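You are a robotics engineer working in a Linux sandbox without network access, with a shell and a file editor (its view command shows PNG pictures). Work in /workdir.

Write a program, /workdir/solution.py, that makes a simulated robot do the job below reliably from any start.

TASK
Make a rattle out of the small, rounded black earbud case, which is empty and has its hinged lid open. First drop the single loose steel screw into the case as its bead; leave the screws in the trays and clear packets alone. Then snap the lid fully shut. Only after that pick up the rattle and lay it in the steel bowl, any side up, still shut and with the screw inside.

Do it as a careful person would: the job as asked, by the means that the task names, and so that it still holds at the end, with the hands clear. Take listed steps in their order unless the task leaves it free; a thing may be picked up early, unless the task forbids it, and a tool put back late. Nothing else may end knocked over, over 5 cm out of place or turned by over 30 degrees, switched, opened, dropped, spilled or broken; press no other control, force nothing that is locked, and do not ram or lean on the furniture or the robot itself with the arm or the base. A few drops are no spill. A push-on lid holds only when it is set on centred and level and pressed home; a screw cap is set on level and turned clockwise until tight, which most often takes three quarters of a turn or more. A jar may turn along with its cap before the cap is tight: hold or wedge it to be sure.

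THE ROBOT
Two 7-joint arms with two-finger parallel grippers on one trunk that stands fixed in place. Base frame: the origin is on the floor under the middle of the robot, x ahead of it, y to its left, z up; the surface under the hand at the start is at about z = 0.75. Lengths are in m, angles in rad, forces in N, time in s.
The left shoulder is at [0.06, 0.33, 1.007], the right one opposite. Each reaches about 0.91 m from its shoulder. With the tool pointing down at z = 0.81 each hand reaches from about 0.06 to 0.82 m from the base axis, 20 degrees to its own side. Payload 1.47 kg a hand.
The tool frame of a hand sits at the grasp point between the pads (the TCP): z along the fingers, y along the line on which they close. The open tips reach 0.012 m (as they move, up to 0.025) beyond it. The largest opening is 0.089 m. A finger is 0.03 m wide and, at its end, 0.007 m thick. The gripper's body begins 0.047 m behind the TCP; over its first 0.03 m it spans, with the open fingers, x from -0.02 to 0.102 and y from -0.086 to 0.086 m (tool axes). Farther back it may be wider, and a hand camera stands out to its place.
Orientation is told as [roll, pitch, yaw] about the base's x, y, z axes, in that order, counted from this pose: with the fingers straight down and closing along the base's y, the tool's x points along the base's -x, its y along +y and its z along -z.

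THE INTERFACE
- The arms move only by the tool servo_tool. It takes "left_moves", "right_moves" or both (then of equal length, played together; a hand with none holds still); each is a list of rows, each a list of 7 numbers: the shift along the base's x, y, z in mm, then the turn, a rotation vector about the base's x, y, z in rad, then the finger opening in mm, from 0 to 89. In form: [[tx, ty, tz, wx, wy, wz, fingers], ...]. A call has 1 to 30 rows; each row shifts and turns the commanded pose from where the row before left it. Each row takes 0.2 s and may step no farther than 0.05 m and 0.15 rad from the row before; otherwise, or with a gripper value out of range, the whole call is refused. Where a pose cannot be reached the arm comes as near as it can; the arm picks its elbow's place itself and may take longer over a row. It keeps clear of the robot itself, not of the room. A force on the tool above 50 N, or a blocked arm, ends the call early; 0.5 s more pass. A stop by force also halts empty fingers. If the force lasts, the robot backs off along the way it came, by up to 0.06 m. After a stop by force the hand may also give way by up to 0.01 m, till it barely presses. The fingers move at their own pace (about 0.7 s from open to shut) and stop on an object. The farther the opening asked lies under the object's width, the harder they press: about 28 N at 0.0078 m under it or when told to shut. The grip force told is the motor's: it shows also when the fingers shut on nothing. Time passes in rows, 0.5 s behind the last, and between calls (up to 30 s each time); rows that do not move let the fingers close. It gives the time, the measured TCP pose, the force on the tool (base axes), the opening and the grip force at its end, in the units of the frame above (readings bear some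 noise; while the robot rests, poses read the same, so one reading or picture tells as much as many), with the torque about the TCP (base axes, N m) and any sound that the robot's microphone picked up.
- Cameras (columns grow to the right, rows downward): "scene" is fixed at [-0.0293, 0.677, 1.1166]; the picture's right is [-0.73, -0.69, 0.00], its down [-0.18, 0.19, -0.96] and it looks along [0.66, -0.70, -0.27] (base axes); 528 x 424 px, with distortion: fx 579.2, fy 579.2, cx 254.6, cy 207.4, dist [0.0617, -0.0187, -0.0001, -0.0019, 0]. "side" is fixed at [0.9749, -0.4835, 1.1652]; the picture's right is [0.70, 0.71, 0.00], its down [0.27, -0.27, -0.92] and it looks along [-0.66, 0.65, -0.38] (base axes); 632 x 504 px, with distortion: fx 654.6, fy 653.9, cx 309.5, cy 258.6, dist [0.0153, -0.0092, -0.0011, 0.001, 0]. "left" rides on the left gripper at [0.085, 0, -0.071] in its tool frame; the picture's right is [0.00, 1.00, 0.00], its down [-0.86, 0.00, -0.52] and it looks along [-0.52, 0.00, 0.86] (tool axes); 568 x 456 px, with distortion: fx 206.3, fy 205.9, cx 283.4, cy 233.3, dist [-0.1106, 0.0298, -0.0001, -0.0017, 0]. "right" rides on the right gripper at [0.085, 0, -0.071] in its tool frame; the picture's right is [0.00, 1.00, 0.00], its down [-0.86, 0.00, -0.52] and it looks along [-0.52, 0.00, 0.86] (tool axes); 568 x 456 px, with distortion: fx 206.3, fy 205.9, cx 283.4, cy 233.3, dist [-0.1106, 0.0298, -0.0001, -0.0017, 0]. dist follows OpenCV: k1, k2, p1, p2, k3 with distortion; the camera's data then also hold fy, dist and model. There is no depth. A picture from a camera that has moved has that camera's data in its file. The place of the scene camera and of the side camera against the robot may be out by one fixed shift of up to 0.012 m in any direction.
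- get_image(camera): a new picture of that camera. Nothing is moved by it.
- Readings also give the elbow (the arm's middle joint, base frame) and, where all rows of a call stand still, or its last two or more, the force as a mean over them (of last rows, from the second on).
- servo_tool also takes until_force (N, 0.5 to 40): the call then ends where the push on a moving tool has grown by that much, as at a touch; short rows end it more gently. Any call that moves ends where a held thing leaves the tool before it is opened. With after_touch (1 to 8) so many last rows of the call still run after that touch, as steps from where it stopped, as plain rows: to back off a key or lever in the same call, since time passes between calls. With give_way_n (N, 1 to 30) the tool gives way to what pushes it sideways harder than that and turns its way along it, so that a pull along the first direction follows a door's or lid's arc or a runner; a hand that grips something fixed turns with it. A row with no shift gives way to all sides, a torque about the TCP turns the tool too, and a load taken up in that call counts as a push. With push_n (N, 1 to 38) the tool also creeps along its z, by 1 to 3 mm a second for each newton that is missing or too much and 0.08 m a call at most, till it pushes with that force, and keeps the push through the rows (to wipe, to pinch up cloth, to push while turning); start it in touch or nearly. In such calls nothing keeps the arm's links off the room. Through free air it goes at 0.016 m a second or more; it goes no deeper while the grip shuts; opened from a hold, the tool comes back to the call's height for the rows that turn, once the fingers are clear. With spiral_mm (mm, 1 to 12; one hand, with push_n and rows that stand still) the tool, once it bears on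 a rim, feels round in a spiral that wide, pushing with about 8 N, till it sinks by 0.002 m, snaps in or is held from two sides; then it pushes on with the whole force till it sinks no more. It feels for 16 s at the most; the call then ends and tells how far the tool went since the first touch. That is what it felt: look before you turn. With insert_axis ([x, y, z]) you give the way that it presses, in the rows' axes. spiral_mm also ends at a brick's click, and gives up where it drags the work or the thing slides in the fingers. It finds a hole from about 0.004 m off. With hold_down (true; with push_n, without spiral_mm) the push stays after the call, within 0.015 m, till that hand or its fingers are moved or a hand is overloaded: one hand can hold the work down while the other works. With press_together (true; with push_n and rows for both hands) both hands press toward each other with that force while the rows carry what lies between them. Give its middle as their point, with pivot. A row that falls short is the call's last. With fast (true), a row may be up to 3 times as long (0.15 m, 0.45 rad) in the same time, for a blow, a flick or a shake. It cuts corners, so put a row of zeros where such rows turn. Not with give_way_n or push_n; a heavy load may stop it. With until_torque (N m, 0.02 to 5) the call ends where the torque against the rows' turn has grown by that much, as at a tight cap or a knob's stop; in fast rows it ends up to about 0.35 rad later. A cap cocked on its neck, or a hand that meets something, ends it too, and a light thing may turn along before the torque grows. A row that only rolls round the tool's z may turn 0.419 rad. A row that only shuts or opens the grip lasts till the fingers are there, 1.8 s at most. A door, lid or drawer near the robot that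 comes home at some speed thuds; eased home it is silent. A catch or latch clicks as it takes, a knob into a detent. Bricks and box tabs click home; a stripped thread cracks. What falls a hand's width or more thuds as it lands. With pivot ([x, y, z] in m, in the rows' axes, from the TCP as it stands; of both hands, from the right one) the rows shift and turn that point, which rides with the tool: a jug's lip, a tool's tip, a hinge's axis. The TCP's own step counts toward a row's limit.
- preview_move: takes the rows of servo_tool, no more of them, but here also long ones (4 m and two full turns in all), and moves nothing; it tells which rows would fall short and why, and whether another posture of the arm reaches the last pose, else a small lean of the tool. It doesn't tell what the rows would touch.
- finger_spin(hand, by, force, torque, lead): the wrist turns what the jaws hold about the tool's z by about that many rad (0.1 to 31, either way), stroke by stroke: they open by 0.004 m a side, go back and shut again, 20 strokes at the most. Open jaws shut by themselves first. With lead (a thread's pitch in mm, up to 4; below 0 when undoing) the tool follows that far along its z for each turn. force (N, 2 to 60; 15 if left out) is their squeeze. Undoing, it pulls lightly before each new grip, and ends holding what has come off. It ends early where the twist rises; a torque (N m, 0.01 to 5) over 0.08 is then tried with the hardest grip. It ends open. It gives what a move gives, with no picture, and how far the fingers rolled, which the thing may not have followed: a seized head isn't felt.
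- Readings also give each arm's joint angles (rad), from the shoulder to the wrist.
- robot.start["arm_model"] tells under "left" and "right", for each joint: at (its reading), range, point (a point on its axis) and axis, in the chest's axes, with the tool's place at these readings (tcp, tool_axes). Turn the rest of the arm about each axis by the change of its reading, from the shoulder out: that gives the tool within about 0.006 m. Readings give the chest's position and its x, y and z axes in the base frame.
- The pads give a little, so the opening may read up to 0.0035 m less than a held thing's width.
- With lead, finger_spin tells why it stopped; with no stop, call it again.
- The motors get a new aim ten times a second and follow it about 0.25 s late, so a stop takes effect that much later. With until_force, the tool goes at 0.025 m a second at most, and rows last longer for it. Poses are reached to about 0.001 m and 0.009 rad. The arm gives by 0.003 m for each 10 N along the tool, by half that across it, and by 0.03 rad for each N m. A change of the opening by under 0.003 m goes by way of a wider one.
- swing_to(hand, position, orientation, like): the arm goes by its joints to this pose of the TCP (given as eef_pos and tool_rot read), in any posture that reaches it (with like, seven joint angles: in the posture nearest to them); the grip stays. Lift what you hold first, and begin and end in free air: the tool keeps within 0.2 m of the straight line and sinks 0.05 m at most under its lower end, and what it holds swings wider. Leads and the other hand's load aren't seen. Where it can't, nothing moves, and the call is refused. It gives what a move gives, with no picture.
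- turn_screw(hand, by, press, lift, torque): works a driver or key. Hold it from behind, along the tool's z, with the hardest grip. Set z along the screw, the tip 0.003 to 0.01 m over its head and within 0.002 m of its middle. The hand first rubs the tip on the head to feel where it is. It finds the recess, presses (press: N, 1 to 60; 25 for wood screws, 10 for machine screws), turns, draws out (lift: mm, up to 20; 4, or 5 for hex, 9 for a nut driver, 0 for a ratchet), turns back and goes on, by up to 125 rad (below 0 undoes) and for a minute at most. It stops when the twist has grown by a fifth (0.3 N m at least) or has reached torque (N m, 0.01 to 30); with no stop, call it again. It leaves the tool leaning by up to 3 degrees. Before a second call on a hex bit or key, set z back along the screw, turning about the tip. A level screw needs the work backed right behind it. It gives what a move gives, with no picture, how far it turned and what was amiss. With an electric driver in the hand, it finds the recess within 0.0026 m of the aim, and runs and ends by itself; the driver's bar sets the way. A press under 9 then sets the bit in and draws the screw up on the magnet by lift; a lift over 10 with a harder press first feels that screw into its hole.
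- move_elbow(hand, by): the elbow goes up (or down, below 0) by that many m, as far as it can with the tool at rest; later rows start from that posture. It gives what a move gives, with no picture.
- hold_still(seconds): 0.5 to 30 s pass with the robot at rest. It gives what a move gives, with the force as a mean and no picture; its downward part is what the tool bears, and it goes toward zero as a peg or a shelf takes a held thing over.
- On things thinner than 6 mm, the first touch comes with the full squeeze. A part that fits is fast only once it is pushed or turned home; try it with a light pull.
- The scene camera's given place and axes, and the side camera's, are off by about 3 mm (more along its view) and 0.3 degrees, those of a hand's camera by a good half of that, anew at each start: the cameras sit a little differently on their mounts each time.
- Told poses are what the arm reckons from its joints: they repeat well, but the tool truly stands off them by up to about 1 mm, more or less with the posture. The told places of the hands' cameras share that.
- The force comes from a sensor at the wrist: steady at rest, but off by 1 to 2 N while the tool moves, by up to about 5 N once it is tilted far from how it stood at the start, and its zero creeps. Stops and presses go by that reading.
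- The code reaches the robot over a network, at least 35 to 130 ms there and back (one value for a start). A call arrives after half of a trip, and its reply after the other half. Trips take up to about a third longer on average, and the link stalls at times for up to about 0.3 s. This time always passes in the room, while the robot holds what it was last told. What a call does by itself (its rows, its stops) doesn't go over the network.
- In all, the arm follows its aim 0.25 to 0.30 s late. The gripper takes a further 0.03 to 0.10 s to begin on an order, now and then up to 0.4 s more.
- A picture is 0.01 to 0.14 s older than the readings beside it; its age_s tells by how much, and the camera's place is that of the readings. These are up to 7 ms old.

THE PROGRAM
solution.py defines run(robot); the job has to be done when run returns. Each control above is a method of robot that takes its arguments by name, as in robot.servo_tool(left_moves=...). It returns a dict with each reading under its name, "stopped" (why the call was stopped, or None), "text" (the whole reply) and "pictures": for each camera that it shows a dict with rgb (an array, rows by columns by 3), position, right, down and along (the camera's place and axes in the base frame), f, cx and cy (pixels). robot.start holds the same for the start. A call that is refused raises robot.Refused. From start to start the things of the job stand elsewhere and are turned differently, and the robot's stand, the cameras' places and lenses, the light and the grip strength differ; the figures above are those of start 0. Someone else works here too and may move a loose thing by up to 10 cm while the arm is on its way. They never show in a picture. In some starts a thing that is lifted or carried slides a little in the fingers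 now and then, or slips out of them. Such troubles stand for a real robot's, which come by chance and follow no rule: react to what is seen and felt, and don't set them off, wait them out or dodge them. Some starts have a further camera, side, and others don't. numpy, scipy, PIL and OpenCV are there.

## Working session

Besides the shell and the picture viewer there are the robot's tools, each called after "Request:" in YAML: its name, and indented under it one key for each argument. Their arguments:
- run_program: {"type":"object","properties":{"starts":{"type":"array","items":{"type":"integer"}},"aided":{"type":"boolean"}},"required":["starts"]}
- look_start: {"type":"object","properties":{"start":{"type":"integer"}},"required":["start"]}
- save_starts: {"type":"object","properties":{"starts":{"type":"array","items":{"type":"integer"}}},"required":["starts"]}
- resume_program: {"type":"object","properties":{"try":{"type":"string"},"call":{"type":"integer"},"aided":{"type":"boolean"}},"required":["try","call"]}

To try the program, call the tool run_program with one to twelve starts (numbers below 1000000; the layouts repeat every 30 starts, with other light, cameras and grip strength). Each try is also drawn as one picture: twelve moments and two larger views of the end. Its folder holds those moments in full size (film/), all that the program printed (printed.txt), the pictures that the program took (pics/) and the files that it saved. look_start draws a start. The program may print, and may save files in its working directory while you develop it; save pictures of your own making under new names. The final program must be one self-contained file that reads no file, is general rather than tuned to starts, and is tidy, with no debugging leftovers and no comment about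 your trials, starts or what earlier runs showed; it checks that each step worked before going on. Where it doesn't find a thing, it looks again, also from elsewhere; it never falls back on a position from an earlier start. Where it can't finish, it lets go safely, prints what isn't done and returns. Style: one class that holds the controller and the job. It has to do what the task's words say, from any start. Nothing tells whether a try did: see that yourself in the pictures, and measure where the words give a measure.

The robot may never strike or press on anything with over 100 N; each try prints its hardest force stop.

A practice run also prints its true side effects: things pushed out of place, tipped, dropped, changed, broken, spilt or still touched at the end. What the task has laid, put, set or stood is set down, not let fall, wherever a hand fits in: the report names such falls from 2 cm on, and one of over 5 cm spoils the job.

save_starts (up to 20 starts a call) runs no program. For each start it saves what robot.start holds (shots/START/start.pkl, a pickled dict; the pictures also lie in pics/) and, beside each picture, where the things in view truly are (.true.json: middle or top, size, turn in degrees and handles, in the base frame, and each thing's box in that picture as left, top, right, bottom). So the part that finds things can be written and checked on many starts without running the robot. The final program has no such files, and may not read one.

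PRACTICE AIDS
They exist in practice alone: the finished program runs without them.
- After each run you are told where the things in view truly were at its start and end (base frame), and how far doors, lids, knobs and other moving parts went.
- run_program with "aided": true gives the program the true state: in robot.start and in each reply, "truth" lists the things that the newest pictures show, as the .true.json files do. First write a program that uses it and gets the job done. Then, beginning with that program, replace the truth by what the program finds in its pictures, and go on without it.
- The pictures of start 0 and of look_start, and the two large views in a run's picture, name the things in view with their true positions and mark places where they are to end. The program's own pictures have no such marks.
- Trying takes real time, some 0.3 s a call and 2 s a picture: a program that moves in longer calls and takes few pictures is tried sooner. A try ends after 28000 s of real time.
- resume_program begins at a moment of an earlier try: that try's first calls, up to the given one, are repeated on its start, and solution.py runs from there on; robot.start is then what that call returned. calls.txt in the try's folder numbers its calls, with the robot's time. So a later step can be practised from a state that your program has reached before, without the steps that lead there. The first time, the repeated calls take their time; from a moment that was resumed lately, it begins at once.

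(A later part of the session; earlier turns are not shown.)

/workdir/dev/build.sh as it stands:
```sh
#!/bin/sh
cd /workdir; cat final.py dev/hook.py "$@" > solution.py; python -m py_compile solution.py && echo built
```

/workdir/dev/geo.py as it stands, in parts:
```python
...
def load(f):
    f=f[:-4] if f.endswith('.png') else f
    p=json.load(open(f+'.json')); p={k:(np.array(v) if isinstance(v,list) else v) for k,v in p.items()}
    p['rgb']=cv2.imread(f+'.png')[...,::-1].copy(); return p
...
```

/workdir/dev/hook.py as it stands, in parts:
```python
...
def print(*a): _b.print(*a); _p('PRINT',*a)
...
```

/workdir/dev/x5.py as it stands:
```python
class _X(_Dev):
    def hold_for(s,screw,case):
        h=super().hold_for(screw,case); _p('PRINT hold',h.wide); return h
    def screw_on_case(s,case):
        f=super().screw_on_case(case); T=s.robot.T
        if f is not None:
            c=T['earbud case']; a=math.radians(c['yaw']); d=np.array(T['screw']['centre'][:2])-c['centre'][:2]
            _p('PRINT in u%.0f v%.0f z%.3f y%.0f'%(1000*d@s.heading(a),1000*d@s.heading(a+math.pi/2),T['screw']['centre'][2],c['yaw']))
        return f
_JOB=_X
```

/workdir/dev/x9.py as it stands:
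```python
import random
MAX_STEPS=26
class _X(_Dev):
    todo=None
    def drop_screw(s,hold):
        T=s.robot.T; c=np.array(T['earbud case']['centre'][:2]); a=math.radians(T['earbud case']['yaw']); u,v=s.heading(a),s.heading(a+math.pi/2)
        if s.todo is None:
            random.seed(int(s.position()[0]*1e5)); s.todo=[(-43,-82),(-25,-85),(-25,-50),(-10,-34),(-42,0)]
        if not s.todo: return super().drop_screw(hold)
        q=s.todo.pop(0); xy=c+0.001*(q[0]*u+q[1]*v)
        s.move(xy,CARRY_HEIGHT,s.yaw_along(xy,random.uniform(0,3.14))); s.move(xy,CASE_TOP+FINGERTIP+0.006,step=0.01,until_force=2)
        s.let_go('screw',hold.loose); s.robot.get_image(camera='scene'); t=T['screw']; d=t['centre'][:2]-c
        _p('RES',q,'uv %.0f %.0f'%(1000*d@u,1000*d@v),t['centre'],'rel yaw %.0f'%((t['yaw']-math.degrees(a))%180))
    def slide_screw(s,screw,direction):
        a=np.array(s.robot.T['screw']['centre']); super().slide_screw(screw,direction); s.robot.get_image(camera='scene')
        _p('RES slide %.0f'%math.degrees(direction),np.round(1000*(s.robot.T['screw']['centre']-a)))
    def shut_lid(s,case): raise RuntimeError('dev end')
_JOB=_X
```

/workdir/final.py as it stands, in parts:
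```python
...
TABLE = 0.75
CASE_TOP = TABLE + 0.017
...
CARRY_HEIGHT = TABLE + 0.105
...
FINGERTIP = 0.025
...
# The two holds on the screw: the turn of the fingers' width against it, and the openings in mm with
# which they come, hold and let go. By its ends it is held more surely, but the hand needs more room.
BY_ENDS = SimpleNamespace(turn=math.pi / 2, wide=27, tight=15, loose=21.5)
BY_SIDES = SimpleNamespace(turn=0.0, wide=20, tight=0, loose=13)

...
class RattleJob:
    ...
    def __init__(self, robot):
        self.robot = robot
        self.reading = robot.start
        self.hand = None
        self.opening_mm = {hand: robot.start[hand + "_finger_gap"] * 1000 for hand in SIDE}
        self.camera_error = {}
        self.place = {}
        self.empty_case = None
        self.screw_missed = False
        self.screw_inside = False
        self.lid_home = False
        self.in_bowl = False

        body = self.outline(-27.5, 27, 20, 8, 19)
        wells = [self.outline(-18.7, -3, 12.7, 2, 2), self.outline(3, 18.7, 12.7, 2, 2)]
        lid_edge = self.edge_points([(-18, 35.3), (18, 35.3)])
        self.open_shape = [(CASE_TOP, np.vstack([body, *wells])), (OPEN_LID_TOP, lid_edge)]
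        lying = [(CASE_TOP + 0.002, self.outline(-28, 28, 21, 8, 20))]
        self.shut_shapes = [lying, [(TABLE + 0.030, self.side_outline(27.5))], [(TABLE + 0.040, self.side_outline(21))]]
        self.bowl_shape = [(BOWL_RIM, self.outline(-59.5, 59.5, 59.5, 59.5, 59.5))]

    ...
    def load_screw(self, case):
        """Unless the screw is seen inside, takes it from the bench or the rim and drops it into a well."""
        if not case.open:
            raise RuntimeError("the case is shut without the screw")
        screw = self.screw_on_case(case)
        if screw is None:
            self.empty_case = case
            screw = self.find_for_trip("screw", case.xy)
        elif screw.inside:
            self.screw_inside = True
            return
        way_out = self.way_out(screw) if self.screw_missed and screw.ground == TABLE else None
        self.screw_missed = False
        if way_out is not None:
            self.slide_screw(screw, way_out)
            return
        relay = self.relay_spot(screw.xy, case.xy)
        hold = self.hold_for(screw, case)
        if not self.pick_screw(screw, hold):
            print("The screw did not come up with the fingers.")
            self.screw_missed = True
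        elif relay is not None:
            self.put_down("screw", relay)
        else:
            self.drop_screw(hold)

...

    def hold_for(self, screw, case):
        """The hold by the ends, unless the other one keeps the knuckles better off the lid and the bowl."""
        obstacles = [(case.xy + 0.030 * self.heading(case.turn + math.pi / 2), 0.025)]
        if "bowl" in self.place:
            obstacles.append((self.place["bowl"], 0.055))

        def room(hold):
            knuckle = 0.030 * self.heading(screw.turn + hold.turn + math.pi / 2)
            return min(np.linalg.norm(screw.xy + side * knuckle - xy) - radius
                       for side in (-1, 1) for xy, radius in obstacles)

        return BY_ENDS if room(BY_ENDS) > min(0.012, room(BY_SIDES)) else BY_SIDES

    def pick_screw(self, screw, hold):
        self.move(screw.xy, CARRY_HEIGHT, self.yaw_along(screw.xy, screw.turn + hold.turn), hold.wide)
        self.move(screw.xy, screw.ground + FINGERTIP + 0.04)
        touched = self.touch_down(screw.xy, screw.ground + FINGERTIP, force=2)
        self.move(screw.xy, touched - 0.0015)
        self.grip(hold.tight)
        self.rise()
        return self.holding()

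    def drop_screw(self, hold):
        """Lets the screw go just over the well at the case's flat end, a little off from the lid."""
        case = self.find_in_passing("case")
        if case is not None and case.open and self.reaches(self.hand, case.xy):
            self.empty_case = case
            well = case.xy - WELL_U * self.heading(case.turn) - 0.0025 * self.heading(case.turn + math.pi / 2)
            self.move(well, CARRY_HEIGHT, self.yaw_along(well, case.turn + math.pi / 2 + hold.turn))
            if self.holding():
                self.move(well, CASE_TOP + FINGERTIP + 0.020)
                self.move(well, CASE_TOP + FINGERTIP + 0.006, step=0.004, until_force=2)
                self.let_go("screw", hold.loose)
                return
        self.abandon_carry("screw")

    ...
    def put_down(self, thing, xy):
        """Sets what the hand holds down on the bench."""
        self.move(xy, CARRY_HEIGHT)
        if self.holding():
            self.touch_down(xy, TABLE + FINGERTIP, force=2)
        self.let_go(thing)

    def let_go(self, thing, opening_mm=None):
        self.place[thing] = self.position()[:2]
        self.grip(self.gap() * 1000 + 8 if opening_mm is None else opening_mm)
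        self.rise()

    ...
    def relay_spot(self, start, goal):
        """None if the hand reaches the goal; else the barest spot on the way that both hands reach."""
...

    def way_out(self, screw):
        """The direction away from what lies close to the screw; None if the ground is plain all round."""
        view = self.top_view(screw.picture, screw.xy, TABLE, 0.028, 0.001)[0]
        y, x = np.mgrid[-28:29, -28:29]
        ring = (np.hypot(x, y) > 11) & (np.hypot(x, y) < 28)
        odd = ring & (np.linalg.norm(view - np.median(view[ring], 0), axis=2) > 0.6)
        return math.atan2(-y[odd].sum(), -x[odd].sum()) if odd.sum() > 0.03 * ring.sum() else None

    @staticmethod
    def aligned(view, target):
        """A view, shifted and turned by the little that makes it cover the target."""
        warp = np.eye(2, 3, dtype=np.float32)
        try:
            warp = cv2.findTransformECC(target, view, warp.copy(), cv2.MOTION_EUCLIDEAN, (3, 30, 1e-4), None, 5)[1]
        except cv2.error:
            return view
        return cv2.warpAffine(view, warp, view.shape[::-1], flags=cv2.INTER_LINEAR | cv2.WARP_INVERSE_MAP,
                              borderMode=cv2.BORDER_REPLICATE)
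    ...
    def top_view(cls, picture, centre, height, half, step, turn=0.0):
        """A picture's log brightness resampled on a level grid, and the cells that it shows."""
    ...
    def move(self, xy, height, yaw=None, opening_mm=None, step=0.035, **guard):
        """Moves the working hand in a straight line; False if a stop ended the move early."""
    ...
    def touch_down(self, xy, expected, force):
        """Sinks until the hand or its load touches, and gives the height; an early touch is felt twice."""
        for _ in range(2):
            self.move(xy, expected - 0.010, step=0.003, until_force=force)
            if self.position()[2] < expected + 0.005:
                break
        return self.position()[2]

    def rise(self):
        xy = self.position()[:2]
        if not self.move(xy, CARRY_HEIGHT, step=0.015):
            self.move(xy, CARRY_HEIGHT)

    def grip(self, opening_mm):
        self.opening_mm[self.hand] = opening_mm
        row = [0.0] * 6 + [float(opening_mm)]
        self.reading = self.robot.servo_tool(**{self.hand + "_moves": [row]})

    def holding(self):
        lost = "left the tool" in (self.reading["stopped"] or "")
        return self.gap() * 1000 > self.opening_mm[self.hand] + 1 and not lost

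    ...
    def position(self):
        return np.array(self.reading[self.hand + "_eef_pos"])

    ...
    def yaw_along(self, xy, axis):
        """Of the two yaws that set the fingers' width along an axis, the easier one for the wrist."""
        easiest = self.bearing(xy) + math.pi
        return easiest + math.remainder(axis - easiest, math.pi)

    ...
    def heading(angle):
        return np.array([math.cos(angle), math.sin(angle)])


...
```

```bash
cd /workdir && ls runs/018_start0 runs/018_start0/pics | head -30; python - <<'E'
import json,glob,numpy as np
for s in range(30):
    f=glob.glob(f'shots/{s}/pics/*scene*.true.json')
    T={}
    for g in glob.glob(f'shots/{s}/pics/*.true.json'):
        d=json.load(open(g)); d=d if isinstance(d,list) else d.get('things',d)
        for t in d: T[t['name']]=t
    try:
        c=np.array(T['earbud case']['centre'][:2]);a=np.radians(T['earbud case']['yaw']);d=np.array(T['screw']['centre'][:2])-c
        print(s,'uv',np.round(1000*d@[np.cos(a),np.sin(a)]),np.round(1000*d@[-np.sin(a),np.cos(a)]),T['screw']['centre'][2],end=' | ')
    except Exception as e: print(s,'?',e,end=' | ')
E
```

```text
runs/018_start0:
calls.txt
film
film.png
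log.pkl
log.txt
pics
printed.txt
solution.py

runs/018_start0/pics:
000_left.json
000_left.png
000_right.json
000_right.png
000_scene.json
000_scene.png
000_side.json
000_side.png
007_left.json
007_left.png
010_left.json
010_left.png
015_right.json
015_right.png
017_right.json
017_right.png
020_right.json
020_right.png
022_right.json
0 uv -151.0 67.0 0.752 | 1 uv -182.0 -20.0 0.752 | 2 uv -224.0 -5.0 0.752 | 3 uv -24.0 74.0 0.752 | 4 uv -158.0 16.0 0.752 | 5 uv -277.0 85.0 0.752 | 6 uv -22.0 -207.0 0.752 | 7 uv -136.0 100.0 0.752 | 8 uv -144.0 39.0 0.752 | 9 uv -32.0 -126.0 0.752 | 10 uv -101.0 54.0 0.752 | 11 uv -287.0 104.0 0.752 | 12 uv -264.0 50.0 0.752 | 13 uv -95.0 -145.0 0.752 | 14 uv -131.0 -47.0 0.752 | 15 uv -271.0 50.0 0.752 | 16 uv -52.0 81.0 0.752 | 17 uv -315.0 102.0 0.752 | 18 uv -92.0 -106.0 0.752 | 19 uv -197.0 20.0 0.752 | 20 uv -123.0 99.0 0.752 | 21 uv -68.0 -86.0 0.752 | 22 uv -121.0 77.0 0.752 | 23 uv -283.0 113.0 0.752 | 24 uv -169.0 53.0 0.752 | 25 uv -218.0 20.0 0.752 | 26 uv -100.0 23.0 0.752 | 27 uv -34.0 95.0 0.752 | 28 uv -188.0 243.0 0.752 | 29 uv -175.0 147.0 0.752 | 
```

View /workdir/start0/pics/000_side.png

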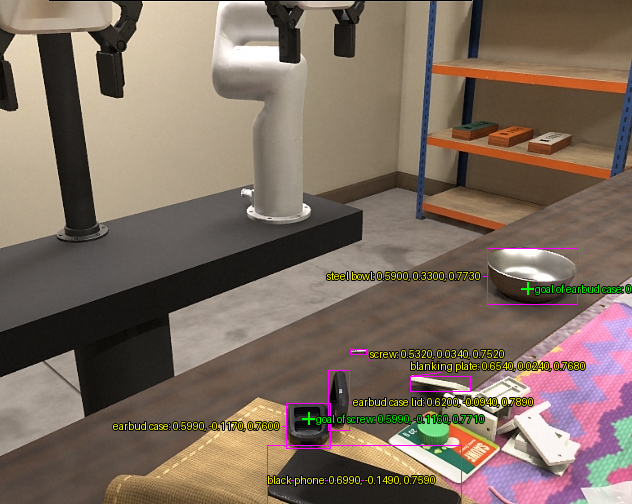

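```bash
cd /workdir && cp final.py dev/final_v3.py && python - <<'E'
s=open('final.py').read()
old=s[s.index('        way_out = self.way_out(screw) if'):s.index('    def hold_for(')]
new='''        way_out = self.way_out(screw, case)
        self.screw_missed = False
        if way_out is not None:
            self.drag_screw(screw, way_out)
            return
        relay = self.relay_spot(screw.xy, case.xy)
        hold = self.hold_for(screw, case)
        self.pinch(screw.xy, screw.ground, screw.turn + hold.turn, hold.wide, hold.tight)
        self.rise()
        if not self.holding():
            print("The screw did not come up with the fingers.")
            self.screw_missed = True
        elif relay is not None:
            self.put_down("screw", relay)
        else:
            self.drop_screw(hold)

    def way_out(self, screw, case):
        """The direction away from what keeps the fingers from the screw; None if nothing does."""
        if screw.ground != TABLE:
            return None
        walls = self.open_shape[0][1][:, 0] * np.exp(1j * case.turn)
        from_wall = min(complex(*(screw.xy - case.xy)) - walls, key=abs)
        if abs(from_wall) < 0.026:
            return float(np.angle(from_wall))
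        if not self.screw_missed:
            return None
        view = self.top_view(screw.picture, screw.xy, TABLE, 0.028, 0.001)[0]
        y, x = np.mgrid[-28:29, -28:29]
        ring = (np.hypot(x, y) > 11) & (np.hypot(x, y) < 28)
        odd = ring & (np.linalg.norm(view - np.median(view[ring], 0), axis=2) > 0.6)
        return math.atan2(-y[odd].sum(), -x[odd].sum()) if odd.sum() > 0.03 * ring.sum() else None

    def drag_screw(self, screw, direction):
        """Takes the screw with the edge of the fingers and draws it out to where they fit round it."""
        start = screw.xy + 0.011 * self.heading(direction)
        self.pinch(start, TABLE, direction, BY_ENDS.wide, 0)
        self.move(start + 0.025 * self.heading(direction), self.position()[2] + 0.004, step=0.005, until_force=4)
        self.let_go("screw", BY_ENDS.wide)

'''
s=s.replace(old,new)
old=s[s.index('    def pick_screw('):s.index('    def drop_screw(')]
new='''    def pinch(self, xy, ground, axis, wide_mm, tight_mm):
        """Sets the fingertips on the ground, their width along an axis, and closes them there."""
        self.move(xy, CARRY_HEIGHT, self.yaw_along(xy, axis), wide_mm)
        self.move(xy, ground + FINGERTIP + 0.04)
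        touched = self.touch_down(xy, ground + FINGERTIP, force=2)
        if touched < ground + FINGERTIP + 0.012:
            self.move(xy, touched - 0.0015)
            self.grip(tight_mm)

'''
s=s.replace(old,new)
old=s[s.index('    def way_out(self, screw):'):s.index('    @staticmethod\n    def aligned')]
s=s.replace(old,'')
open('final.py','w').write(s)
E
sed -n 112,200p final.py
```

```text
            elif not self.lid_home:
                self.shut_lid(case)
            elif self.lies_in_bowl(case):
                self.in_bowl = True
                return
            else:
                self.carry_rattle()
        raise RuntimeError("too many steps had to be repeated")

    def load_screw(self, case):
        """Unless the screw is seen inside, takes it from the bench or the rim and drops it into a well."""
        if not case.open:
            raise RuntimeError("the case is shut without the screw")
        screw = self.screw_on_case(case)
        if screw is None:
            self.empty_case = case
            screw = self.find_for_trip("screw", case.xy)
        elif screw.inside:
            self.screw_inside = True
            return
        way_out = self.way_out(screw, case)
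        self.screw_missed = False
        if way_out is not None:
            self.drag_screw(screw, way_out)
            return
        relay = self.relay_spot(screw.xy, case.xy)
        hold = self.hold_for(screw, case)
        self.pinch(screw.xy, screw.ground, screw.turn + hold.turn, hold.wide, hold.tight)
        self.rise()
        if not self.holding():
            print("The screw did not come up with the fingers.")
            self.screw_missed = True
        elif relay is not None:
            self.put_down("screw", relay)
        else:
            self.drop_screw(hold)

    def way_out(self, screw, case):
        """The direction away from what keeps the fingers from the screw; None if nothing does."""
        if screw.ground != TABLE:
            return None
        walls = self.open_shape[0][1][:, 0] * np.exp(1j * case.turn)
        from_wall = min(complex(*(screw.xy - case.xy)) - walls, key=abs)
        if abs(from_wall) < 0.026:
            return float(np.angle(from_wall))
        if not self.screw_missed:
            return None
        view = self.top_view(screw.picture, screw.xy, TABLE, 0.028, 0.001)[0]
        y, x = np.mgrid[-28:29, -28:29]
        ring = (np.hypot(x, y) > 11) & (np.hypot(x, y) < 28)
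        odd = ring & (np.linalg.norm(view - np.median(view[ring], 0), axis=2) > 0.6)
        return math.atan2(-y[odd].sum(), -x[odd].sum()) if odd.sum() > 0.03 * ring.sum() else None

    def drag_screw(self, screw, direction):
        """Takes the screw with the edge of the fingers and draws it out to where they fit round it."""
        start = screw.xy + 0.011 * self.heading(direction)
        self.pinch(start, TABLE, direction, BY_ENDS.wide, 0)
        self.move(start + 0.025 * self.heading(direction), self.position()[2] + 0.004, step=0.005, until_force=4)
        self.let_go("screw", BY_ENDS.wide)

    def hold_for(self, screw, case):
        """The hold by the ends, unless the other one keeps the knuckles better off the lid and the bowl."""
        obstacles = [(case.xy + 0.030 * self.heading(case.turn + math.pi / 2), 0.025)]
        if "bowl" in self.place:
            obstacles.append((self.place["bowl"], 0.055))

        def room(hold):
            knuckle = 0.030 * self.heading(screw.turn + hold.turn + math.pi / 2)
            return min(np.linalg.norm(screw.xy + side * knuckle - xy) - radius
                       for side in (-1, 1) for xy, radius in obstacles)

        return BY_ENDS if room(BY_ENDS) > min(0.012, room(BY_SIDES)) else BY_SIDES

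    def pinch(self, xy, ground, axis, wide_mm, tight_mm):
        """Sets the fingertips on the ground, their width along an axis, and closes them there."""
        self.move(xy, CARRY_HEIGHT, self.yaw_along(xy, axis), wide_mm)
        self.move(xy, ground + FINGERTIP + 0.04)
        touched = self.touch_down(xy, ground + FINGERTIP, force=2)
        if touched < ground + FINGERTIP + 0.012:
            self.move(xy, touched - 0.0015)
            self.grip(tight_mm)

    def drop_screw(self, hold):
        """Lets the screw go just over the well at the case's flat end, a little off from the lid."""
        case = self.find_in_passing("case")
        if case is not None and case.open and self.reaches(self.hand, case.xy):
            self.empty_case = case
            well = case.xy - WELL_U * self.heading(case.turn) - 0.0025 * self.heading(case.turn + math.pi / 2)
            self.move(well, CARRY_HEIGHT, self.yaw_along(well, case.turn + math.pi / 2 + hold.turn))
```

```bash
cd /workdir && python - <<'E'
s=open('final.py').read()
s=s.replace('''        if touched < ground + FINGERTIP + 0.012:
            self.move(xy, touched - 0.0015)
            self.grip(tight_mm)
''','''        self.move(xy, touched - 0.0015)
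        self.grip(tight_mm)
''')
s=s.replace('''        walls = self.open_shape[0][1][:, 0] * np.exp(1j * case.turn)
        from_wall = min(complex(*(screw.xy - case.xy)) - walls, key=abs)
''','''        from_wall = min(complex(*(screw.xy - case.xy)) - self.case_wall * np.exp(1j * case.turn), key=abs)
''')
s=s.replace('''        self.open_shape = [(CASE_TOP''','''        self.case_wall = body[:, 0]
        self.open_shape = [(CASE_TOP''')
open('final.py','w').write(s)
s=open('dev/x9.py').read().replace('slide_screw','drag_screw').replace("[(-43,-82),(-25,-85),(-25,-50),(-10,-34),(-42,0)]","[(-10,-34),(-43,-82),(-25,-85),(-42,0),(5,-31),(-44,-25)]").replace('MAX_STEPS=26','MAX_STEPS=30')
open('dev/x9.py','w').write(s)
E
sh dev/build.sh dev/x9.py
```

```text
built
```

Request:
run_program:
  starts: [0,7,13]
  aided: true

```text
start 0: the program ran to its end; ended at 340 s after 252 calls; force stops 0; side effects: none; picture: runs/019_start0/film.png
truly, at the start (base frame, m): screw middle [0.532, 0.034, 0.752], turned 43.0 degrees; earbud case middle [0.599, -0.117, 0.76], turned -42.0 degrees; earbud case lid middle [0.62, -0.094, 0.789], turned to 100.0 degrees (shut 0.0, open 100.0); steel bowl middle [0.59, 0.33, 0.773], turned 149.0 degrees; blanking plate middle [0.654, 0.024, 0.768], turned 180.0 degrees; black phone middle [0.699, -0.149, 0.759], turned -71.0 degrees
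truly, at the end (base frame, m): screw middle [0.584, -0.11, 0.761], turned 46.0 degrees; earbud case middle [0.593, -0.116, 0.76], turned -42.0 degrees; earbud case lid middle [0.614, -0.093, 0.789], turned to 100.0 degrees (shut 0.0, open 100.0); steel bowl middle [0.59, 0.33, 0.773], turned 149.0 degrees; jute sacking middle [0.723, -0.344, 0.76], its own corners [[0.502, -0.113, 0.753], [0.619, -0.646, 0.752], [0.949, -0.586, 0.754], [0.846, -0.077, 0.754]], 71% lying open; clear wrapper middle [0.734, 0.425, 0.754], its own corners [[0.763, 0.368, 0.752], [0.78, 0.467, 0.752], [0.71, 0.483, 0.755], [0.685, 0.386, 0.752]], 98% lying open
truly, parts that move: earbud case lid turns from 0 (shut) to 100 (open) degrees: 100 at the start, 100 to 100 on the way, 100 at the end; piano switch rocker turns from 0 (shut) to 10 (open) degrees: 0 at the start, 0 to 0 on the way, 0 at the end
The screw did not come up with the fingers.
Stopped: dev end.
Not done: the lid is not shut; the rattle is not in the bowl.

start 7: the program ran to its end; ended at 589 s after 413 calls; force stops 1, the hardest at 50 N; side effects: none; picture: runs/019_start7/film.png
truly, at the start (base frame, m): screw middle [0.465, 0.048, 0.752], turned 177.0 degrees; earbud case middle [0.499, -0.117, 0.76], turned -42.0 degrees; earbud case lid middle [0.52, -0.094, 0.789], turned to 100.0 degrees (shut 0.0, open 100.0); steel bowl middle [0.501, 0.288, 0.773], turned 126.0 degrees; blanking plate middle [0.554, 0.024, 0.768], turned 180.0 degrees; black phone middle [0.599, -0.149, 0.759], turned -71.0 degrees; green bottle cap middle [0.591, -0.038, 0.762], turned -90.0 degrees; blanking plate middle [0.618, 0.035, 0.782], turned -97.0 degrees; blanking plate middle [0.603,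 0.027, 0.766], turned 37.0 degrees; fennel sachet middle [0.605, -0.039, 0.754], its own corners [[0.564, -0.004, 0.754], [0.564, -0.074, 0.754], [0.645, -0.074, 0.754], [0.645, -0.004, 0.754]], 100% lying open; blanking plate middle [0.606, 0.0, 0.765], turned -180.0 degrees; jute sacking middle [0.624, -0.344, 0.76], its own corners [[0.422, -0.115, 0.753], [0.519, -0.646, 0.752], [0.849, -0.586, 0.754], [0.746, -0.077, 0.754]], 70% lying open; blanking plate middle [0.642, 0.039, 0.764], turned -97.0 degrees; small oil bottle middle [0.703, -0.104, 0.765], turned 111.0 degrees; blanking plate middle [0.676, 0.011, 0.774], turned 152.0 degrees; socket insert middle [0.671, 0.022, 0.76], turned 7.0 degrees
truly, at the end (base frame, m): screw middle [0.482, -0.112, 0.761], turned 49.0 degrees; earbud case middle [0.49, -0.116, 0.76], turned -41.0 degrees; earbud case lid middle [0.51, -0.094, 0.789], turned to 100.0 degrees (shut 0.0, open 100.0); steel bowl middle [0.501, 0.288, 0.773], turned 126.0 degrees; jute sacking middle [0.622, -0.344, 0.76], its own corners [[0.399, -0.108, 0.752], [0.519, -0.646, 0.752], [0.849, -0.586, 0.754], [0.746, -0.076, 0.754]], 71% lying open; clear wrapper middle [0.634, 0.425, 0.754], its own corners [[0.663, 0.368, 0.752], [0.68, 0.467, 0.752], [0.61, 0.483, 0.755], [0.585, 0.386, 0.752]], 98% lying open; green card scrap middle [0.61, 0.534, 0.753], its own corners [[0.581, 0.55, 0.753], [0.616, 0.501, 0.753], [0.639, 0.518, 0.752], [0.604, 0.566, 0.754]], 100% lying open; black phone middle [0.599, -0.149, 0.759], turned -71.0 degrees
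truly, parts that move: earbud case lid turns from 0 (shut) to 100 (open) degrees: 100 at the start, 100 to 100 on the way, 100 at the end; piano switch rocker turns from 0 (shut) to 10 (open) degrees: 0 at the start, 0 to 0 on the way, 0 at the end
The screw did not come up with the fingers.
The screw did not come up with the fingers.
The screw did not come up with the fingers.
The screw did not come up with the fingers.
The screw did not come up with the fingers.
The screw did not come up with the fingers.
The screw did not come up with the fingers.
The screw did not come up with the fingers.
The screw did not come up with the fingers.
Stopped: dev end.
Not done: the lid is not shut; the rattle is not in the bowl.

start 13: the program ran to its end; ended at 568 s after 436 calls; force stops 0; side effects: none; picture: runs/019_start13/film.png
truly, at the start (base frame, m): screw middle [0.331, -0.21, 0.752], turned 168.0 degrees; earbud case middle [0.499, -0.166, 0.76], turned -42.0 degrees; earbud case lid middle [0.52, -0.144, 0.789], turned to 100.0 degrees (shut 0.0, open 100.0); steel bowl middle [0.402, 0.052, 0.773], turned 106.0 degrees; jute sacking middle [0.624, -0.394, 0.76], its own corners [[0.422, -0.165, 0.753], [0.519, -0.696, 0.752], [0.849, -0.636, 0.754], [0.746, -0.126, 0.754]], 70% lying open; black phone middle [0.599, -0.199, 0.759], turned -71.0 degrees; blanking plate middle [0.554, -0.026, 0.768], turned 180.0 degrees; blanking plate middle [0.618, -0.015, 0.782], turned -97.0 degrees; blanking plate middle [0.603, -0.023, 0.766], turned 37.0 degrees; blanking plate middle [0.606, -0.05, 0.765], turned -180.0 degrees; small oil bottle middle [0.703, -0.153, 0.765], turned 111.0 degrees; green bottle cap middle [0.591, -0.088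, 0.762], turned -90.0 degrees; blanking plate middle [0.642, -0.011, 0.764], turned -96.0 degrees; fennel sachet middle [0.605, -0.089, 0.754], its own corners [[0.564, -0.054, 0.754], [0.564, -0.124, 0.754], [0.645, -0.124, 0.754], [0.645, -0.054, 0.754]], 100% lying open; oil bottle cap middle [0.724, -0.145, 0.766], turned 111.0 degrees; blanking plate middle [0.676, -0.039, 0.774], turned 152.0 degrees
truly, at the end (base frame, m): screw middle [0.493, -0.147, 0.761], turned 44.0 degrees; earbud case middle [0.501, -0.15, 0.76], turned -46.0 degrees; earbud case lid middle [0.523, -0.13, 0.789], turned to 100.0 degrees (shut 0.0, open 100.0); steel bowl middle [0.402, 0.052, 0.773], turned 106.0 degrees; jute sacking middle [0.622, -0.392, 0.76], its own corners [[0.408, -0.136, 0.753], [0.519, -0.696, 0.752], [0.849, -0.636, 0.754], [0.746, -0.126, 0.754]], 72% lying open; green card scrap middle [0.61, 0.484, 0.753], its own corners [[0.581, 0.5, 0.753], [0.616, 0.452, 0.753], [0.639, 0.468, 0.752], [0.604, 0.516, 0.754]], 100% lying open; clear wrapper middle [0.634, 0.375, 0.754], its own corners [[0.663, 0.318, 0.752], [0.68, 0.417, 0.752], [0.61, 0.433, 0.755], [0.585, 0.337, 0.752]], 98% lying open; black phone middle [0.599, -0.198, 0.759], turned -71.0 degrees; clear wrapper middle [0.698, 0.561, 0.755], its own corners [[0.652, 0.536, 0.752], [0.726, 0.518, 0.764], [0.745, 0.582, 0.752], [0.667, 0.605, 0.754]], 95% lying open
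truly, parts that move: earbud case lid turns from 0 (shut) to 100 (open) degrees: 100 at the start, 100 to 100 on the way, 100 at the end; piano switch rocker turns from 0 (shut) to 10 (open) degrees: 0 at the start, 0 to 0 on the way, 0 at the end
The screw did not come up with the fingers.
The screw did not come up with the fingers.
The screw did not come up with the fingers.
The screw did not come up with the fingers.
The screw did not come up with the fingers.
The screw did not come up with the fingers.
The screw did not come up with the fingers.
The screw did not come up with the fingers.
The screw did not come up with the fingers.
Stopped: too many steps had to be repeated.
Not done: the screw is not in the case; the lid is not shut; the rattle is not in the bowl.
```

```bash
cd /workdir && for d in runs/019_*; do echo == $d; grep -E "RES|pinch>touch_down|PRINT|pinch>grip|50 N|force" $d/log.txt | sed -e 's/load_screw>//' | awk '{ if ($1=="RES") printf "\n%s ",$0; else if ($1=="PRINT") printf " MISS "; else if ($4 ~ /grip/) { for(i=1;i<=NF;i++) if($i=="gap") printf " gap %s",$(i+1) } else printf " [%s z %s",$1,$7 }'; echo; done | cut -c1-420
```

```text
== runs/019_start0
 [23 z 0.7755] gap 0.0181
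RES (-10, -34) uv -10 -35 [0.568, -0.136, 0.754] rel yaw 67  [40 z 0.7779] gap 0.0056
RES slide -132 [-17. -19.   1.]  [55 z 0.778] gap 0.0181
RES (-43, -82) uv -45 -78 [0.512, -0.145, 0.752] rel yaw 72  [70 z 0.778] gap 0.0159 MISS  [80 z 0.7754] gap 0.0052
RES slide -169 [-24.  -1.   0.]  [95 z 0.7754] gap 0.0181
RES (-25, -85) uv -26 -92 [0.517, -0.168, 0.752] rel yaw 144  [110 z 0.778] gap 0.017
RES (-42, 0) uv -49 4 [0.564, -0.081, 0.752] rel yaw 20  [127 z 0.7754] gap 0.0052 [130 z 0.775]
RES slide 138 [-2.  1.  0.]  [142 z 0.7752] gap 0.0052
RES slide 138 [-19.  17.   0.]  [157 z 0.7753] gap 0.0181
RES (5, -31) uv 5 -31 [0.581, -0.144, 0.754] rel yaw 8  [174 z 0.7778] gap 0.0
RES slide -132 [  6. -16.   0.]  [189 z 0.7776] gap 0.0185
RES slide -114 [-11. -22.   0.]  [204 z 0.7776] gap 0.0181
RES (-44, -25) uv -49 -26 [0.539, -0.111, 0.755] rel yaw 121  [219 z 0.7779] gap 0.0181
RES slide 163 [-24.   8.  -1.]  [234 z 0.7781] gap 0.0181 MISS  MISS 
== runs/019_start13
 [23 z 0.7747] gap 0.0179
RES (-10, -34) uv -12 -35 [0.466, -0.184, 0.754] rel yaw 104  [40 z 0.7773] gap 0.0052
RES slide -132 [-17. -18.   1.]  [55 z 0.7774] gap 0.0179
RES (-43, -82) uv -40 -82 [0.414, -0.202, 0.752] rel yaw 134  [70 z 0.7772] gap 0.0135 MISS  [80 z 0.7749] gap 0.0179
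RES slide -170 [-25.  -5.   0.]  [95 z 0.7748] gap 0.0179
RES (-25, -85) uv -25 -88 [0.422, -0.217, 0.752] rel yaw 159  [110 z 0.7776] gap 0.0133 MISS  [120 z 0.7747] gap 0.0 [123 z 0.7795]
RES slide -174 [ 4. -8.  0.]  [135 z 0.7777] gap 0.0151 MISS  [145 z 0.7748] gap 0.0179 [148 z 0.775]
RES slide -170 [-4. -4.  0.]  [160 z 0.7774] gap 0.0151 MISS  [170 z 0.7747] gap 0.0179 [173 z 0.775]
RES slide -168 [-1.  0.  0.]  [185 z 0.7771] gap 0.0148 MISS  [196 z 0.7747] gap 0.0179
RES slide -169 [-24.  -4.   0.]  [211 z 0.7747] gap 0.0179
RES (-42, 0) uv -45 -3 [0.462, -0.139, 0.754] rel yaw 124  [228 z 0.7771] gap 0.0057
RES slide 140 [-14.  13.  -2.]  [243 z 0.7774] gap 0.0151 MISS  [254 z 0.7749] gap 0.0052
RES slide 107 [-7. 22.  0.]  [269 z 0.7745] gap 0.0179
RES (5, -31) uv 7 -30 [0.485, -0.185, 0.754] rel yaw 61  [286 z 0.7767] gap 0.0052
RES slide -133 [-19. -18.   0.]  [301 z 0.7769] gap 0.0143 MISS  [314 z 0.777] gap 0.0179
RES (-44, -25) uv -44 -25 [0.447, -0.153, 0.756] rel yaw 92  [329 z 0.7776] gap 0.0
RES slide 168 [22. 26. -4.]  [346 z 0.7771] gap 0.0 [349 z 0.779]
RES slide 138 [-5.  6.  0.]  [359 z 0.7771] gap 0.0 [362 z 0.7789]
RES slide 137 [-4.  0.  0.]  [374 z 0.7773] gap 0.0151 MISS  [384 z 0.7769] gap 0.0 [387 z 0.779]
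RES slide 136 [-2.  2.  0.]  [399 z 0.7773] gap 0.0151 MISS  [409 z 0.7769] gap 0.0
RES slide 135 [-2.  5.  0.]  [424 z 0.7773] gap 0.0177 MISS  MISS 
== runs/019_start7
 [23 z 0.7748] gap 0.0181
RES (-10, -34) uv -10 -34 [0.469, -0.136, 0.754] rel yaw 167  [40 z 0.7771] gap 0.0184
RES slide -133 [-17. -19.   0.]  [55 z 0.7776] gap 0.0181
RES (-43, -82) uv -41 -83 [0.411, -0.152, 0.752] rel yaw 98  [70 z 0.7775] gap 0.0167 MISS  [81 z 0.7746] gap 0.0047 [84 z 0.779] gap 0.0268 [86 z 0.8549]
RES slide -172 [-22.  -2.   0.]  [88 z 0.8547] [90 z 0.8552] [92 z 0.8554] [94 z 0.8549] [95 z 0.8156] [96 z 0.7749] [97 z 0.7747] gap 0.0181 [99 z 0.8537] [100 z 0.8558] [101 z 0.7979] gap 0.0217 [103 z 0.8554]
RES (-25, -85) uv -25 -82 [0.424, -0.162, 0.755] rel yaw 68  [105 z 0.8549] [107 z 0.855] [109 z 0.8548] [110 z 0.8156] [111 z 0.7775] [112 z 0.7771] gap 0.0181 [114 z 0.8533] [115 z 0.8557] [116 z 0.7976] gap 0.0213 [118 z 0.8559]
RES (-42, 0) uv -43 -3 [0.463, -0.091, 0.752] rel yaw 68  [120 z 0.8541] [122 z 0.8553] [124 z 0.8548] [126 z 0.8544] [127 z 0.8155] [128 z 0.7772] [129 z 0.7768] gap 0.0 [131 z 0.7792] gap 0.0268 [133 z 0.855]
RES slide 137 [-1. -2.  0.]  [135 z 0.855] [137 z 0.8542] [139 z 0.8556] [141 z 0.855] [142 z 0.8148] [143 z 0.7774] [144 z 0.777] gap 0.0 [146 z 0.7791] gap 0.0268 [148 z 0.8554]
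RES slide 140 [-7.  0.  0.]  [150 z 0.8554] [152 z 0.8549] [154 z 0.855] [156 z 0.8547] [157 z 0.8152] [158 z 0.7775] [159 z 0.7773] gap 0.0 [161 z 0.7793] gap 0.0268 [163 z 0.8549]
RES slide 157 [-8.  8.  0.]  [165 z 0.8554] [167 z 0.8544] [169 z 0.8557] [170 z 0.8149] [171 z 0.7775] [172 z 0.7771] gap 0.0152 [174 z 0.7955] [175 z 0.8535] MISS  [176 z 0.8548] [178 z 0.8553] [180 z 0.8554] [181 z 0.8154] [182 z 0.7749] [183 z 0.7746] gap 0.0181 [185 z 0.775] gap 0.0268 [187 z 0.8543]
RES slide 110 [-1.  2.  0.]  [189 z 0.8552] [191 z 0.8545] [193 z 0.8557] [195 z 0.8549] [196 z 0.8146] [197 z 0.7774] [198 z 0.7771] gap 0.0148 [200 z 0.7977] [201 z 0.8537] MISS  [202 z 0.8551] [204 z 0.8546] [206 z 0.8543] [207 z 0.8152] [208 z 0.7747] [209 z 0.7746] gap 0.0181 [211 z 0.775] gap 0.0264 [213 z 0.8533]
RES slide 112 [-1.  1.  0.]  [215 z 0.8549] [217 z 0.8555] [219 z 0.854] [221 z 0.8554] [222 z 0.8153] [223 z 0.7773] [224 z 0.7769] gap 0.016 [226 z 0.792] [227 z 0.853] MISS  [228 z 0.8559] [230 z 0.8547] [232 z 0.8548] [233 z 0.8151] [234 z 0.775] [235 z 0.7748] gap 0.0044 [237 z 0.7773] gap 0.0268 [239 z 0.8554]
RES slide 111 [-9. 19.  0.]  [241 z 0.8557] [243 z 0.8543] [245 z 0.8558] [247 z 0.8545] [248 z 0.8149] [249 z 0.7749] [250 z 0.7749] gap 0.0181 [252 z 0.8539] [253 z 0.8545] [254 z 0.7985] gap 0.0217 [256 z 0.8553]
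RES (5, -31) uv 5 -31 [0.485, -0.135, 0.754] rel yaw 64  [258 z 0.8544] [260 z 0.8555] [262 z 0.8544] [264 z 0.8558] [265 z 0.8149] [266 z 0.7771] [267 z 0.7768] gap 0.0051 [269 z 0.7798] gap 0.0268 [271 z 0.8547]
RES slide -136 [-19. -16.   0.]  [273 z 0.8545] [275 z 0.8552] [277 z 0.8549] [279 z 0.8549] [280 z 0.8147] [281 z 0.777] [282 z 0.7767] gap 0.0144 [284 z 0.8531] MISS  [285 z 0.8552] [287 z 0.855] [289 z 0.8553] [291 z 0.8552] [293 z 0.8549] [294 z 0.8148] [295 z 0.7772] [296 z 0.7769] gap 0.0044 [298 z 0.7797] gap 0.0268 [300 z 0.8555]
RES slide -126 [-14. -17.   0.]  [302 z 0.8547] [304 z 0.8552] [306 z 0.8552] [308 z 0.8549] [309 z 0.8147] [310 z 0.7772] [311 z 0.7768] gap 0.0148 [313 z 0.8526] MISS  [314 z 0.8553] [316 z 0.8558] [318 z 0.8547] [319 z 0.8151] [320 z 0.777] [321 z 0.7768] gap 0.0137 [323 z 0.8539] MISS  [324 z 0.8545] [326 z 0.8551] [328 z 0.8549] [329 z 0.815] [330 z 0.7771] [331 z 0.7767] gap 0.0148 [333 z 0.8535] MISS  [334 z 0
RES (-44, -25) uv -45 -25 [0.443, -0.11, 0.756] rel yaw 10  [349 z 0.854] [351 z 0.8551] [353 z 0.8555] [354 z 0.8148] [355 z 0.7777] [356 z 0.7773] gap 0.0061 [358 z 0.7798] gap 0.0268 [360 z 0.8553]
RES slide 165 [-20.   6.   1.]  [362 z 0.855] [364 z 0.8557] [366 z 0.8549] [368 z 0.8541] [369 z 0.8153] [370 z 0.7776] [371 z 0.777] gap 0.0152 [373 z 0.8533] MISS  [374 z 0.8543] [376 z 0.8557] [378 z 0.855] [380 z 0.8544] [381 z 0.8154] [382 z 0.7748] [383 z 0.7747] gap 0.0061 [385 z 0.7744] gap 0.0268 [387 z 0.8537]
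RES slide 108 [ 0.  1. -1.]  [389 z 0.8552] [391 z 0.8546] [393 z 0.855] [394 z 0.8152] [395 z 0.778] [396 z 0.7777] gap 0.0181 [398 z 0.8534] [399 z 0.8552] [401 z 0.855] [402 z 0.8116] [403 z 0.7976] gap 0.0217 [405 z 0.8553] [406 z 0.8558] [408 z 0.8552] [410 z 0.8552] MISS  [412 z 0.8993] [413 z 1.0006] MISS 
```

```bash
cd /workdir && d=runs/019_start7; grep -n -i "force" $d/log.txt | grep -v "grew\|touch" | cut -c1-330 | head; awk '$1>=272 && $1<=340 || $1=="SIGHT"|| $1=="RES"' $d/log.txt | awk '/^272 /{f=1} /^340 /{f=0} f' | grep -E "SIGHT screw|touch_down|grip|RES|rise" | sed -e 's/load_screw>//' -e 's/ J .*\]  *$//' | cut -c1-190
```

```text
118:83 126.1 r drag_screw>drag_screw>pinch>grip [0.3946, -0.1603, 0.7746] [0.003, -0.002, -3.005] F [0.0, 0.6, -0.4] gap 0.0047 J [-0.2, 0.1, 0.6, 2.6, -0.2, 0.5, 0.4] ['stops so far: 1, the hardest at 50 N', 'stopped in row 1 (right hand): the force on the tool passed its limit at 50 N (the readings are from after the']
220:161 240.0 r load_screw>drag_screw>drag_screw>move [0.4424, -0.0874, 0.7793] [0.002, -0.002, 2.731] F [0.3, 0.9, 0.0] gap 0.0 J [-0.2, 0.4, 0.8, 2.3, -0.5, 0.6, 1.3] ['stops so far: 1, the hardest at 50 N', 'stopped in row 3 (right hand): the force on the tool changed by as much as was asked; the commanded pose now l']
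252:185 272.9 r load_screw>drag_screw>drag_screw>move [0.4402, -0.073, 0.775] [0.0, 0.002, -1.22] F [-0.1, 2.8, 2.4] gap 0.0181 J [-0.2, 0.4, 0.7, 2.3, -0.5, 0.6, -1.0] ['stops so far: 1, the hardest at 50 N', 'stopped in row 3 (right hand): the force on the tool changed by as much as was asked; the commanded pose now l']
287:211 308.3 r load_screw>drag_screw>drag_screw>move [0.436, -0.0727, 0.775] [0.0, 0.0, -1.195] F [-0.5, 1.6, 2.8] gap 0.0181 J [-0.1, 0.4, 0.6, 2.3, -0.4, 0.6, -1.1] ['stops so far: 1, the hardest at 50 N', 'stopped in row 3 (right hand): the force on the tool changed by as much as was asked; the commanded pose now l']
522:385 551.6 r load_screw>drag_screw>drag_screw>move [0.4223, -0.0839, 0.7744] [0.0, 0.0, -1.26] F [-0.5, -0.4, 3.0] gap 0.0061 J [-0.2, 0.4, 0.8, 2.3, -0.5, 0.6, -1.0] ['stops so far: 1, the hardest at 50 N', 'stopped in row 3 (right hand): the force on the tool changed by as much as was asked; the commanded pose now l']
RES slide -136 [-19. -16.   0.]
   SIGHT screw [ 0.4656 -0.1511] 40 score 26.53  ERR [-0.4 -0.1] 1
   SIGHT screw [ 0.4651 -0.1516] 40 score 26.86  ERR [-0.9 -0.6] 1
281 406.9 r pinch>touch_down>move [0.464, -0.1511, 0.777] [0.005, 0.004, 2.271] F [-0.1, 0.3, 0.4] gap 0.0268 J [-0.1, 0.3, 0.5, 2.3, -0.3, 0.6, 1.5] ['stops so far: 1, the hardest at 50 N',
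283 409.1 r pinch>grip [0.4662, -0.1511, 0.7769] [-0.005, 0.0, 2.274] F [-0.6, 0.8, 3.9] gap 0.0144 J [-0.1, 0.3, 0.5, 2.3, -0.3, 0.6, 1.5] ['stops so far: 1, the hardest at 50 N']
284 410.9 r rise>move [0.4653, -0.1516, 0.8531] [0.002, -0.005, 2.272] F [0.2, 0.5, -0.6] gap 0.0148 J [-0.2, 0.1, 0.6, 2.3, -0.1, 0.8, 1.3] ['stops so far: 1, the hardest at 50 N']
   SIGHT screw [ 0.4796 -0.1566] 125 score 17.64  ERR [-0.4  0.4] 1
   SIGHT screw [ 0.4796 -0.1566] 125 score 18.10  ERR [-0.4  0.4] 1
295 424.2 r drag_screw>pinch>touch_down>move [0.4735, -0.1651, 0.7772] [-0.002, 0.007, -2.196] F [-0.1, 0.4, 0.5] gap 0.0268 J [-0.2, 0.3, 0.5, 2.3, -0.3, 0.6, -0.4] ['stops so far: 1, the h
297 430.6 r drag_screw>drag_screw>pinch>grip [0.4733, -0.1659, 0.7765] [0.002, 0.004, -2.197] F [0.4, 1.5, 3.0] gap 0.0044 J [-0.2, 0.3, 0.5, 2.3, -0.3, 0.6, -0.4] ['stops so far: 1, the har
299 433.5 r drag_screw>drag_screw>let_go>grip [0.4581, -0.186, 0.7796] [0.002, -0.008, -2.197] F [0.2, 0.6, -0.4] gap 0.0268 J [-0.2, 0.2, 0.6, 2.4, -0.3, 0.6, -0.4] ['stops so far: 1, the h
300 435.3 r drag_screw>let_go>rise>move [0.4576, -0.1854, 0.8555] [-0.004, -0.002, -2.197] F [0.0, 0.6, -0.3] gap 0.0268 J [-0.3, 0.0, 0.6, 2.4, -0.0, 0.8, -0.6] ['stops so far: 1, the harde
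RES slide -126 [-14. -17.   0.]
   SIGHT screw [ 0.4662 -0.174 ] 50 score 24.26  ERR [0.2 0. ] -2
   SIGHT screw [ 0.4667 -0.173 ] 50 score 21.37  ERR [0.7 1. ] -2
310 447.6 r pinch>touch_down>move [0.4669, -0.1724, 0.7772] [0.0, 0.007, 2.443] F [-0.2, 0.6, 0.1] gap 0.0268 J [-0.3, 0.3, 0.6, 2.4, -0.3, 0.6, 1.3] ['stops so far: 1, the hardest at 50 N',
312 449.5 r pinch>grip [0.4671, -0.1732, 0.7769] [-0.004, -0.002, 2.444] F [0.0, 0.7, 4.0] gap 0.0148 J [-0.3, 0.3, 0.6, 2.4, -0.3, 0.6, 1.3] ['stops so far: 1, the hardest at 50 N']
313 451.3 r rise>move [0.4653, -0.1733, 0.8526] [0.009, -0.002, 2.443] F [-0.4, 0.8, -0.9] gap 0.0144 J [-0.3, 0.1, 0.7, 2.3, -0.1, 0.8, 1.1] ['stops so far: 1, the hardest at 50 N']
   SIGHT screw [ 0.4662 -0.174 ] 55 score 8.29  ERR [0.2 1. ] 1
320 462.4 r pinch>touch_down>move [0.4666, -0.1752, 0.777] [0.002, 0.005, 2.525] F [0.3, 0.4, 0.8] gap 0.0272 J [-0.4, 0.3, 0.7, 2.4, -0.4, 0.6, 1.3] ['stops so far: 1, the hardest at 50 N',
322 464.4 r pinch>grip [0.4663, -0.1735, 0.7767] [-0.003, 0.0, 2.527] F [0.3, 1.3, 3.5] gap 0.0137 J [-0.4, 0.3, 0.7, 2.4, -0.4, 0.6, 1.3] ['stops so far: 1, the hardest at 50 N']
323 466.3 r rise>move [0.4658, -0.1738, 0.8539] [0.002, 0.004, 2.525] F [-0.2, 0.3, -0.6] gap 0.0152 J [-0.4, 0.1, 0.8, 2.3, -0.1, 0.8, 1.0] ['stops so far: 1, the hardest at 50 N']
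   SIGHT screw [ 0.4617 -0.1765] 60 score 6.69  ERR [-1.3 -0.5] 4
330 477.2 r pinch>touch_down>move [0.4622, -0.1763, 0.7771] [-0.005, -0.002, 2.614] F [-0.1, 0.4, 0.4] gap 0.0272 J [-0.4, 0.3, 0.8, 2.4, -0.4, 0.6, 1.2] ['stops so far: 1, the hardest at 50
332 479.3 r pinch>grip [0.462, -0.1766, 0.7769] [-0.005, 0.007, 2.613] F [0.0, 1.6, 4.0] gap 0.0148 J [-0.4, 0.3, 0.8, 2.4, -0.4, 0.6, 1.2] ['stops so far: 1, the hardest at 50 N']
333 481.1 r rise>move [0.461, -0.1771, 0.8535] [0.005, -0.006, 2.611] F [-0.1, 0.3, -0.2] gap 0.0144 J [-0.6, 0.1, 0.9, 2.3, -0.1, 0.8, 0.9] ['stops so far: 1, the hardest at 50 N']
   SIGHT screw [ 0.4607 -0.176 ] 125 score 24.28  ERR [-0.3  0. ] 1
```

```bash
cd /workdir && python - <<'E'
s=open('final.py').read()
s=s.replace('''        self.screw_missed = False
        self.screw_inside = False
''','''        self.holds = [BY_ENDS, BY_SIDES]
        self.screw_missed = False
        self.screw_inside = False
''')
s=s.replace('''            self.screw_missed = True
''','''            self.screw_missed = True
            self.holds.reverse()
''')
s=s.replace('''        """The hold by the ends, unless the other one keeps the knuckles better off the lid and the bowl."""
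''','''        """The hold whose turn it is, unless the other one keeps the knuckles better off the lid and the bowl."""
''')
s=s.replace('''        return BY_ENDS if room(BY_ENDS) > min(0.012, room(BY_SIDES)) else BY_SIDES
''','''        first, other = self.holds
        return first if room(first) > min(0.012, room(other)) else other
''')
s=s.replace('''# which they come, hold and let go. By its ends it is held more surely, but the hand needs more room.
''','''# which they come, hold and let go. By its ends it is held more surely, but the hand needs more room.
# After a miss they take turns.
''')
open('final.py','w').write(s)
E
sh dev/build.sh dev/x5.py
```

```text
built
```

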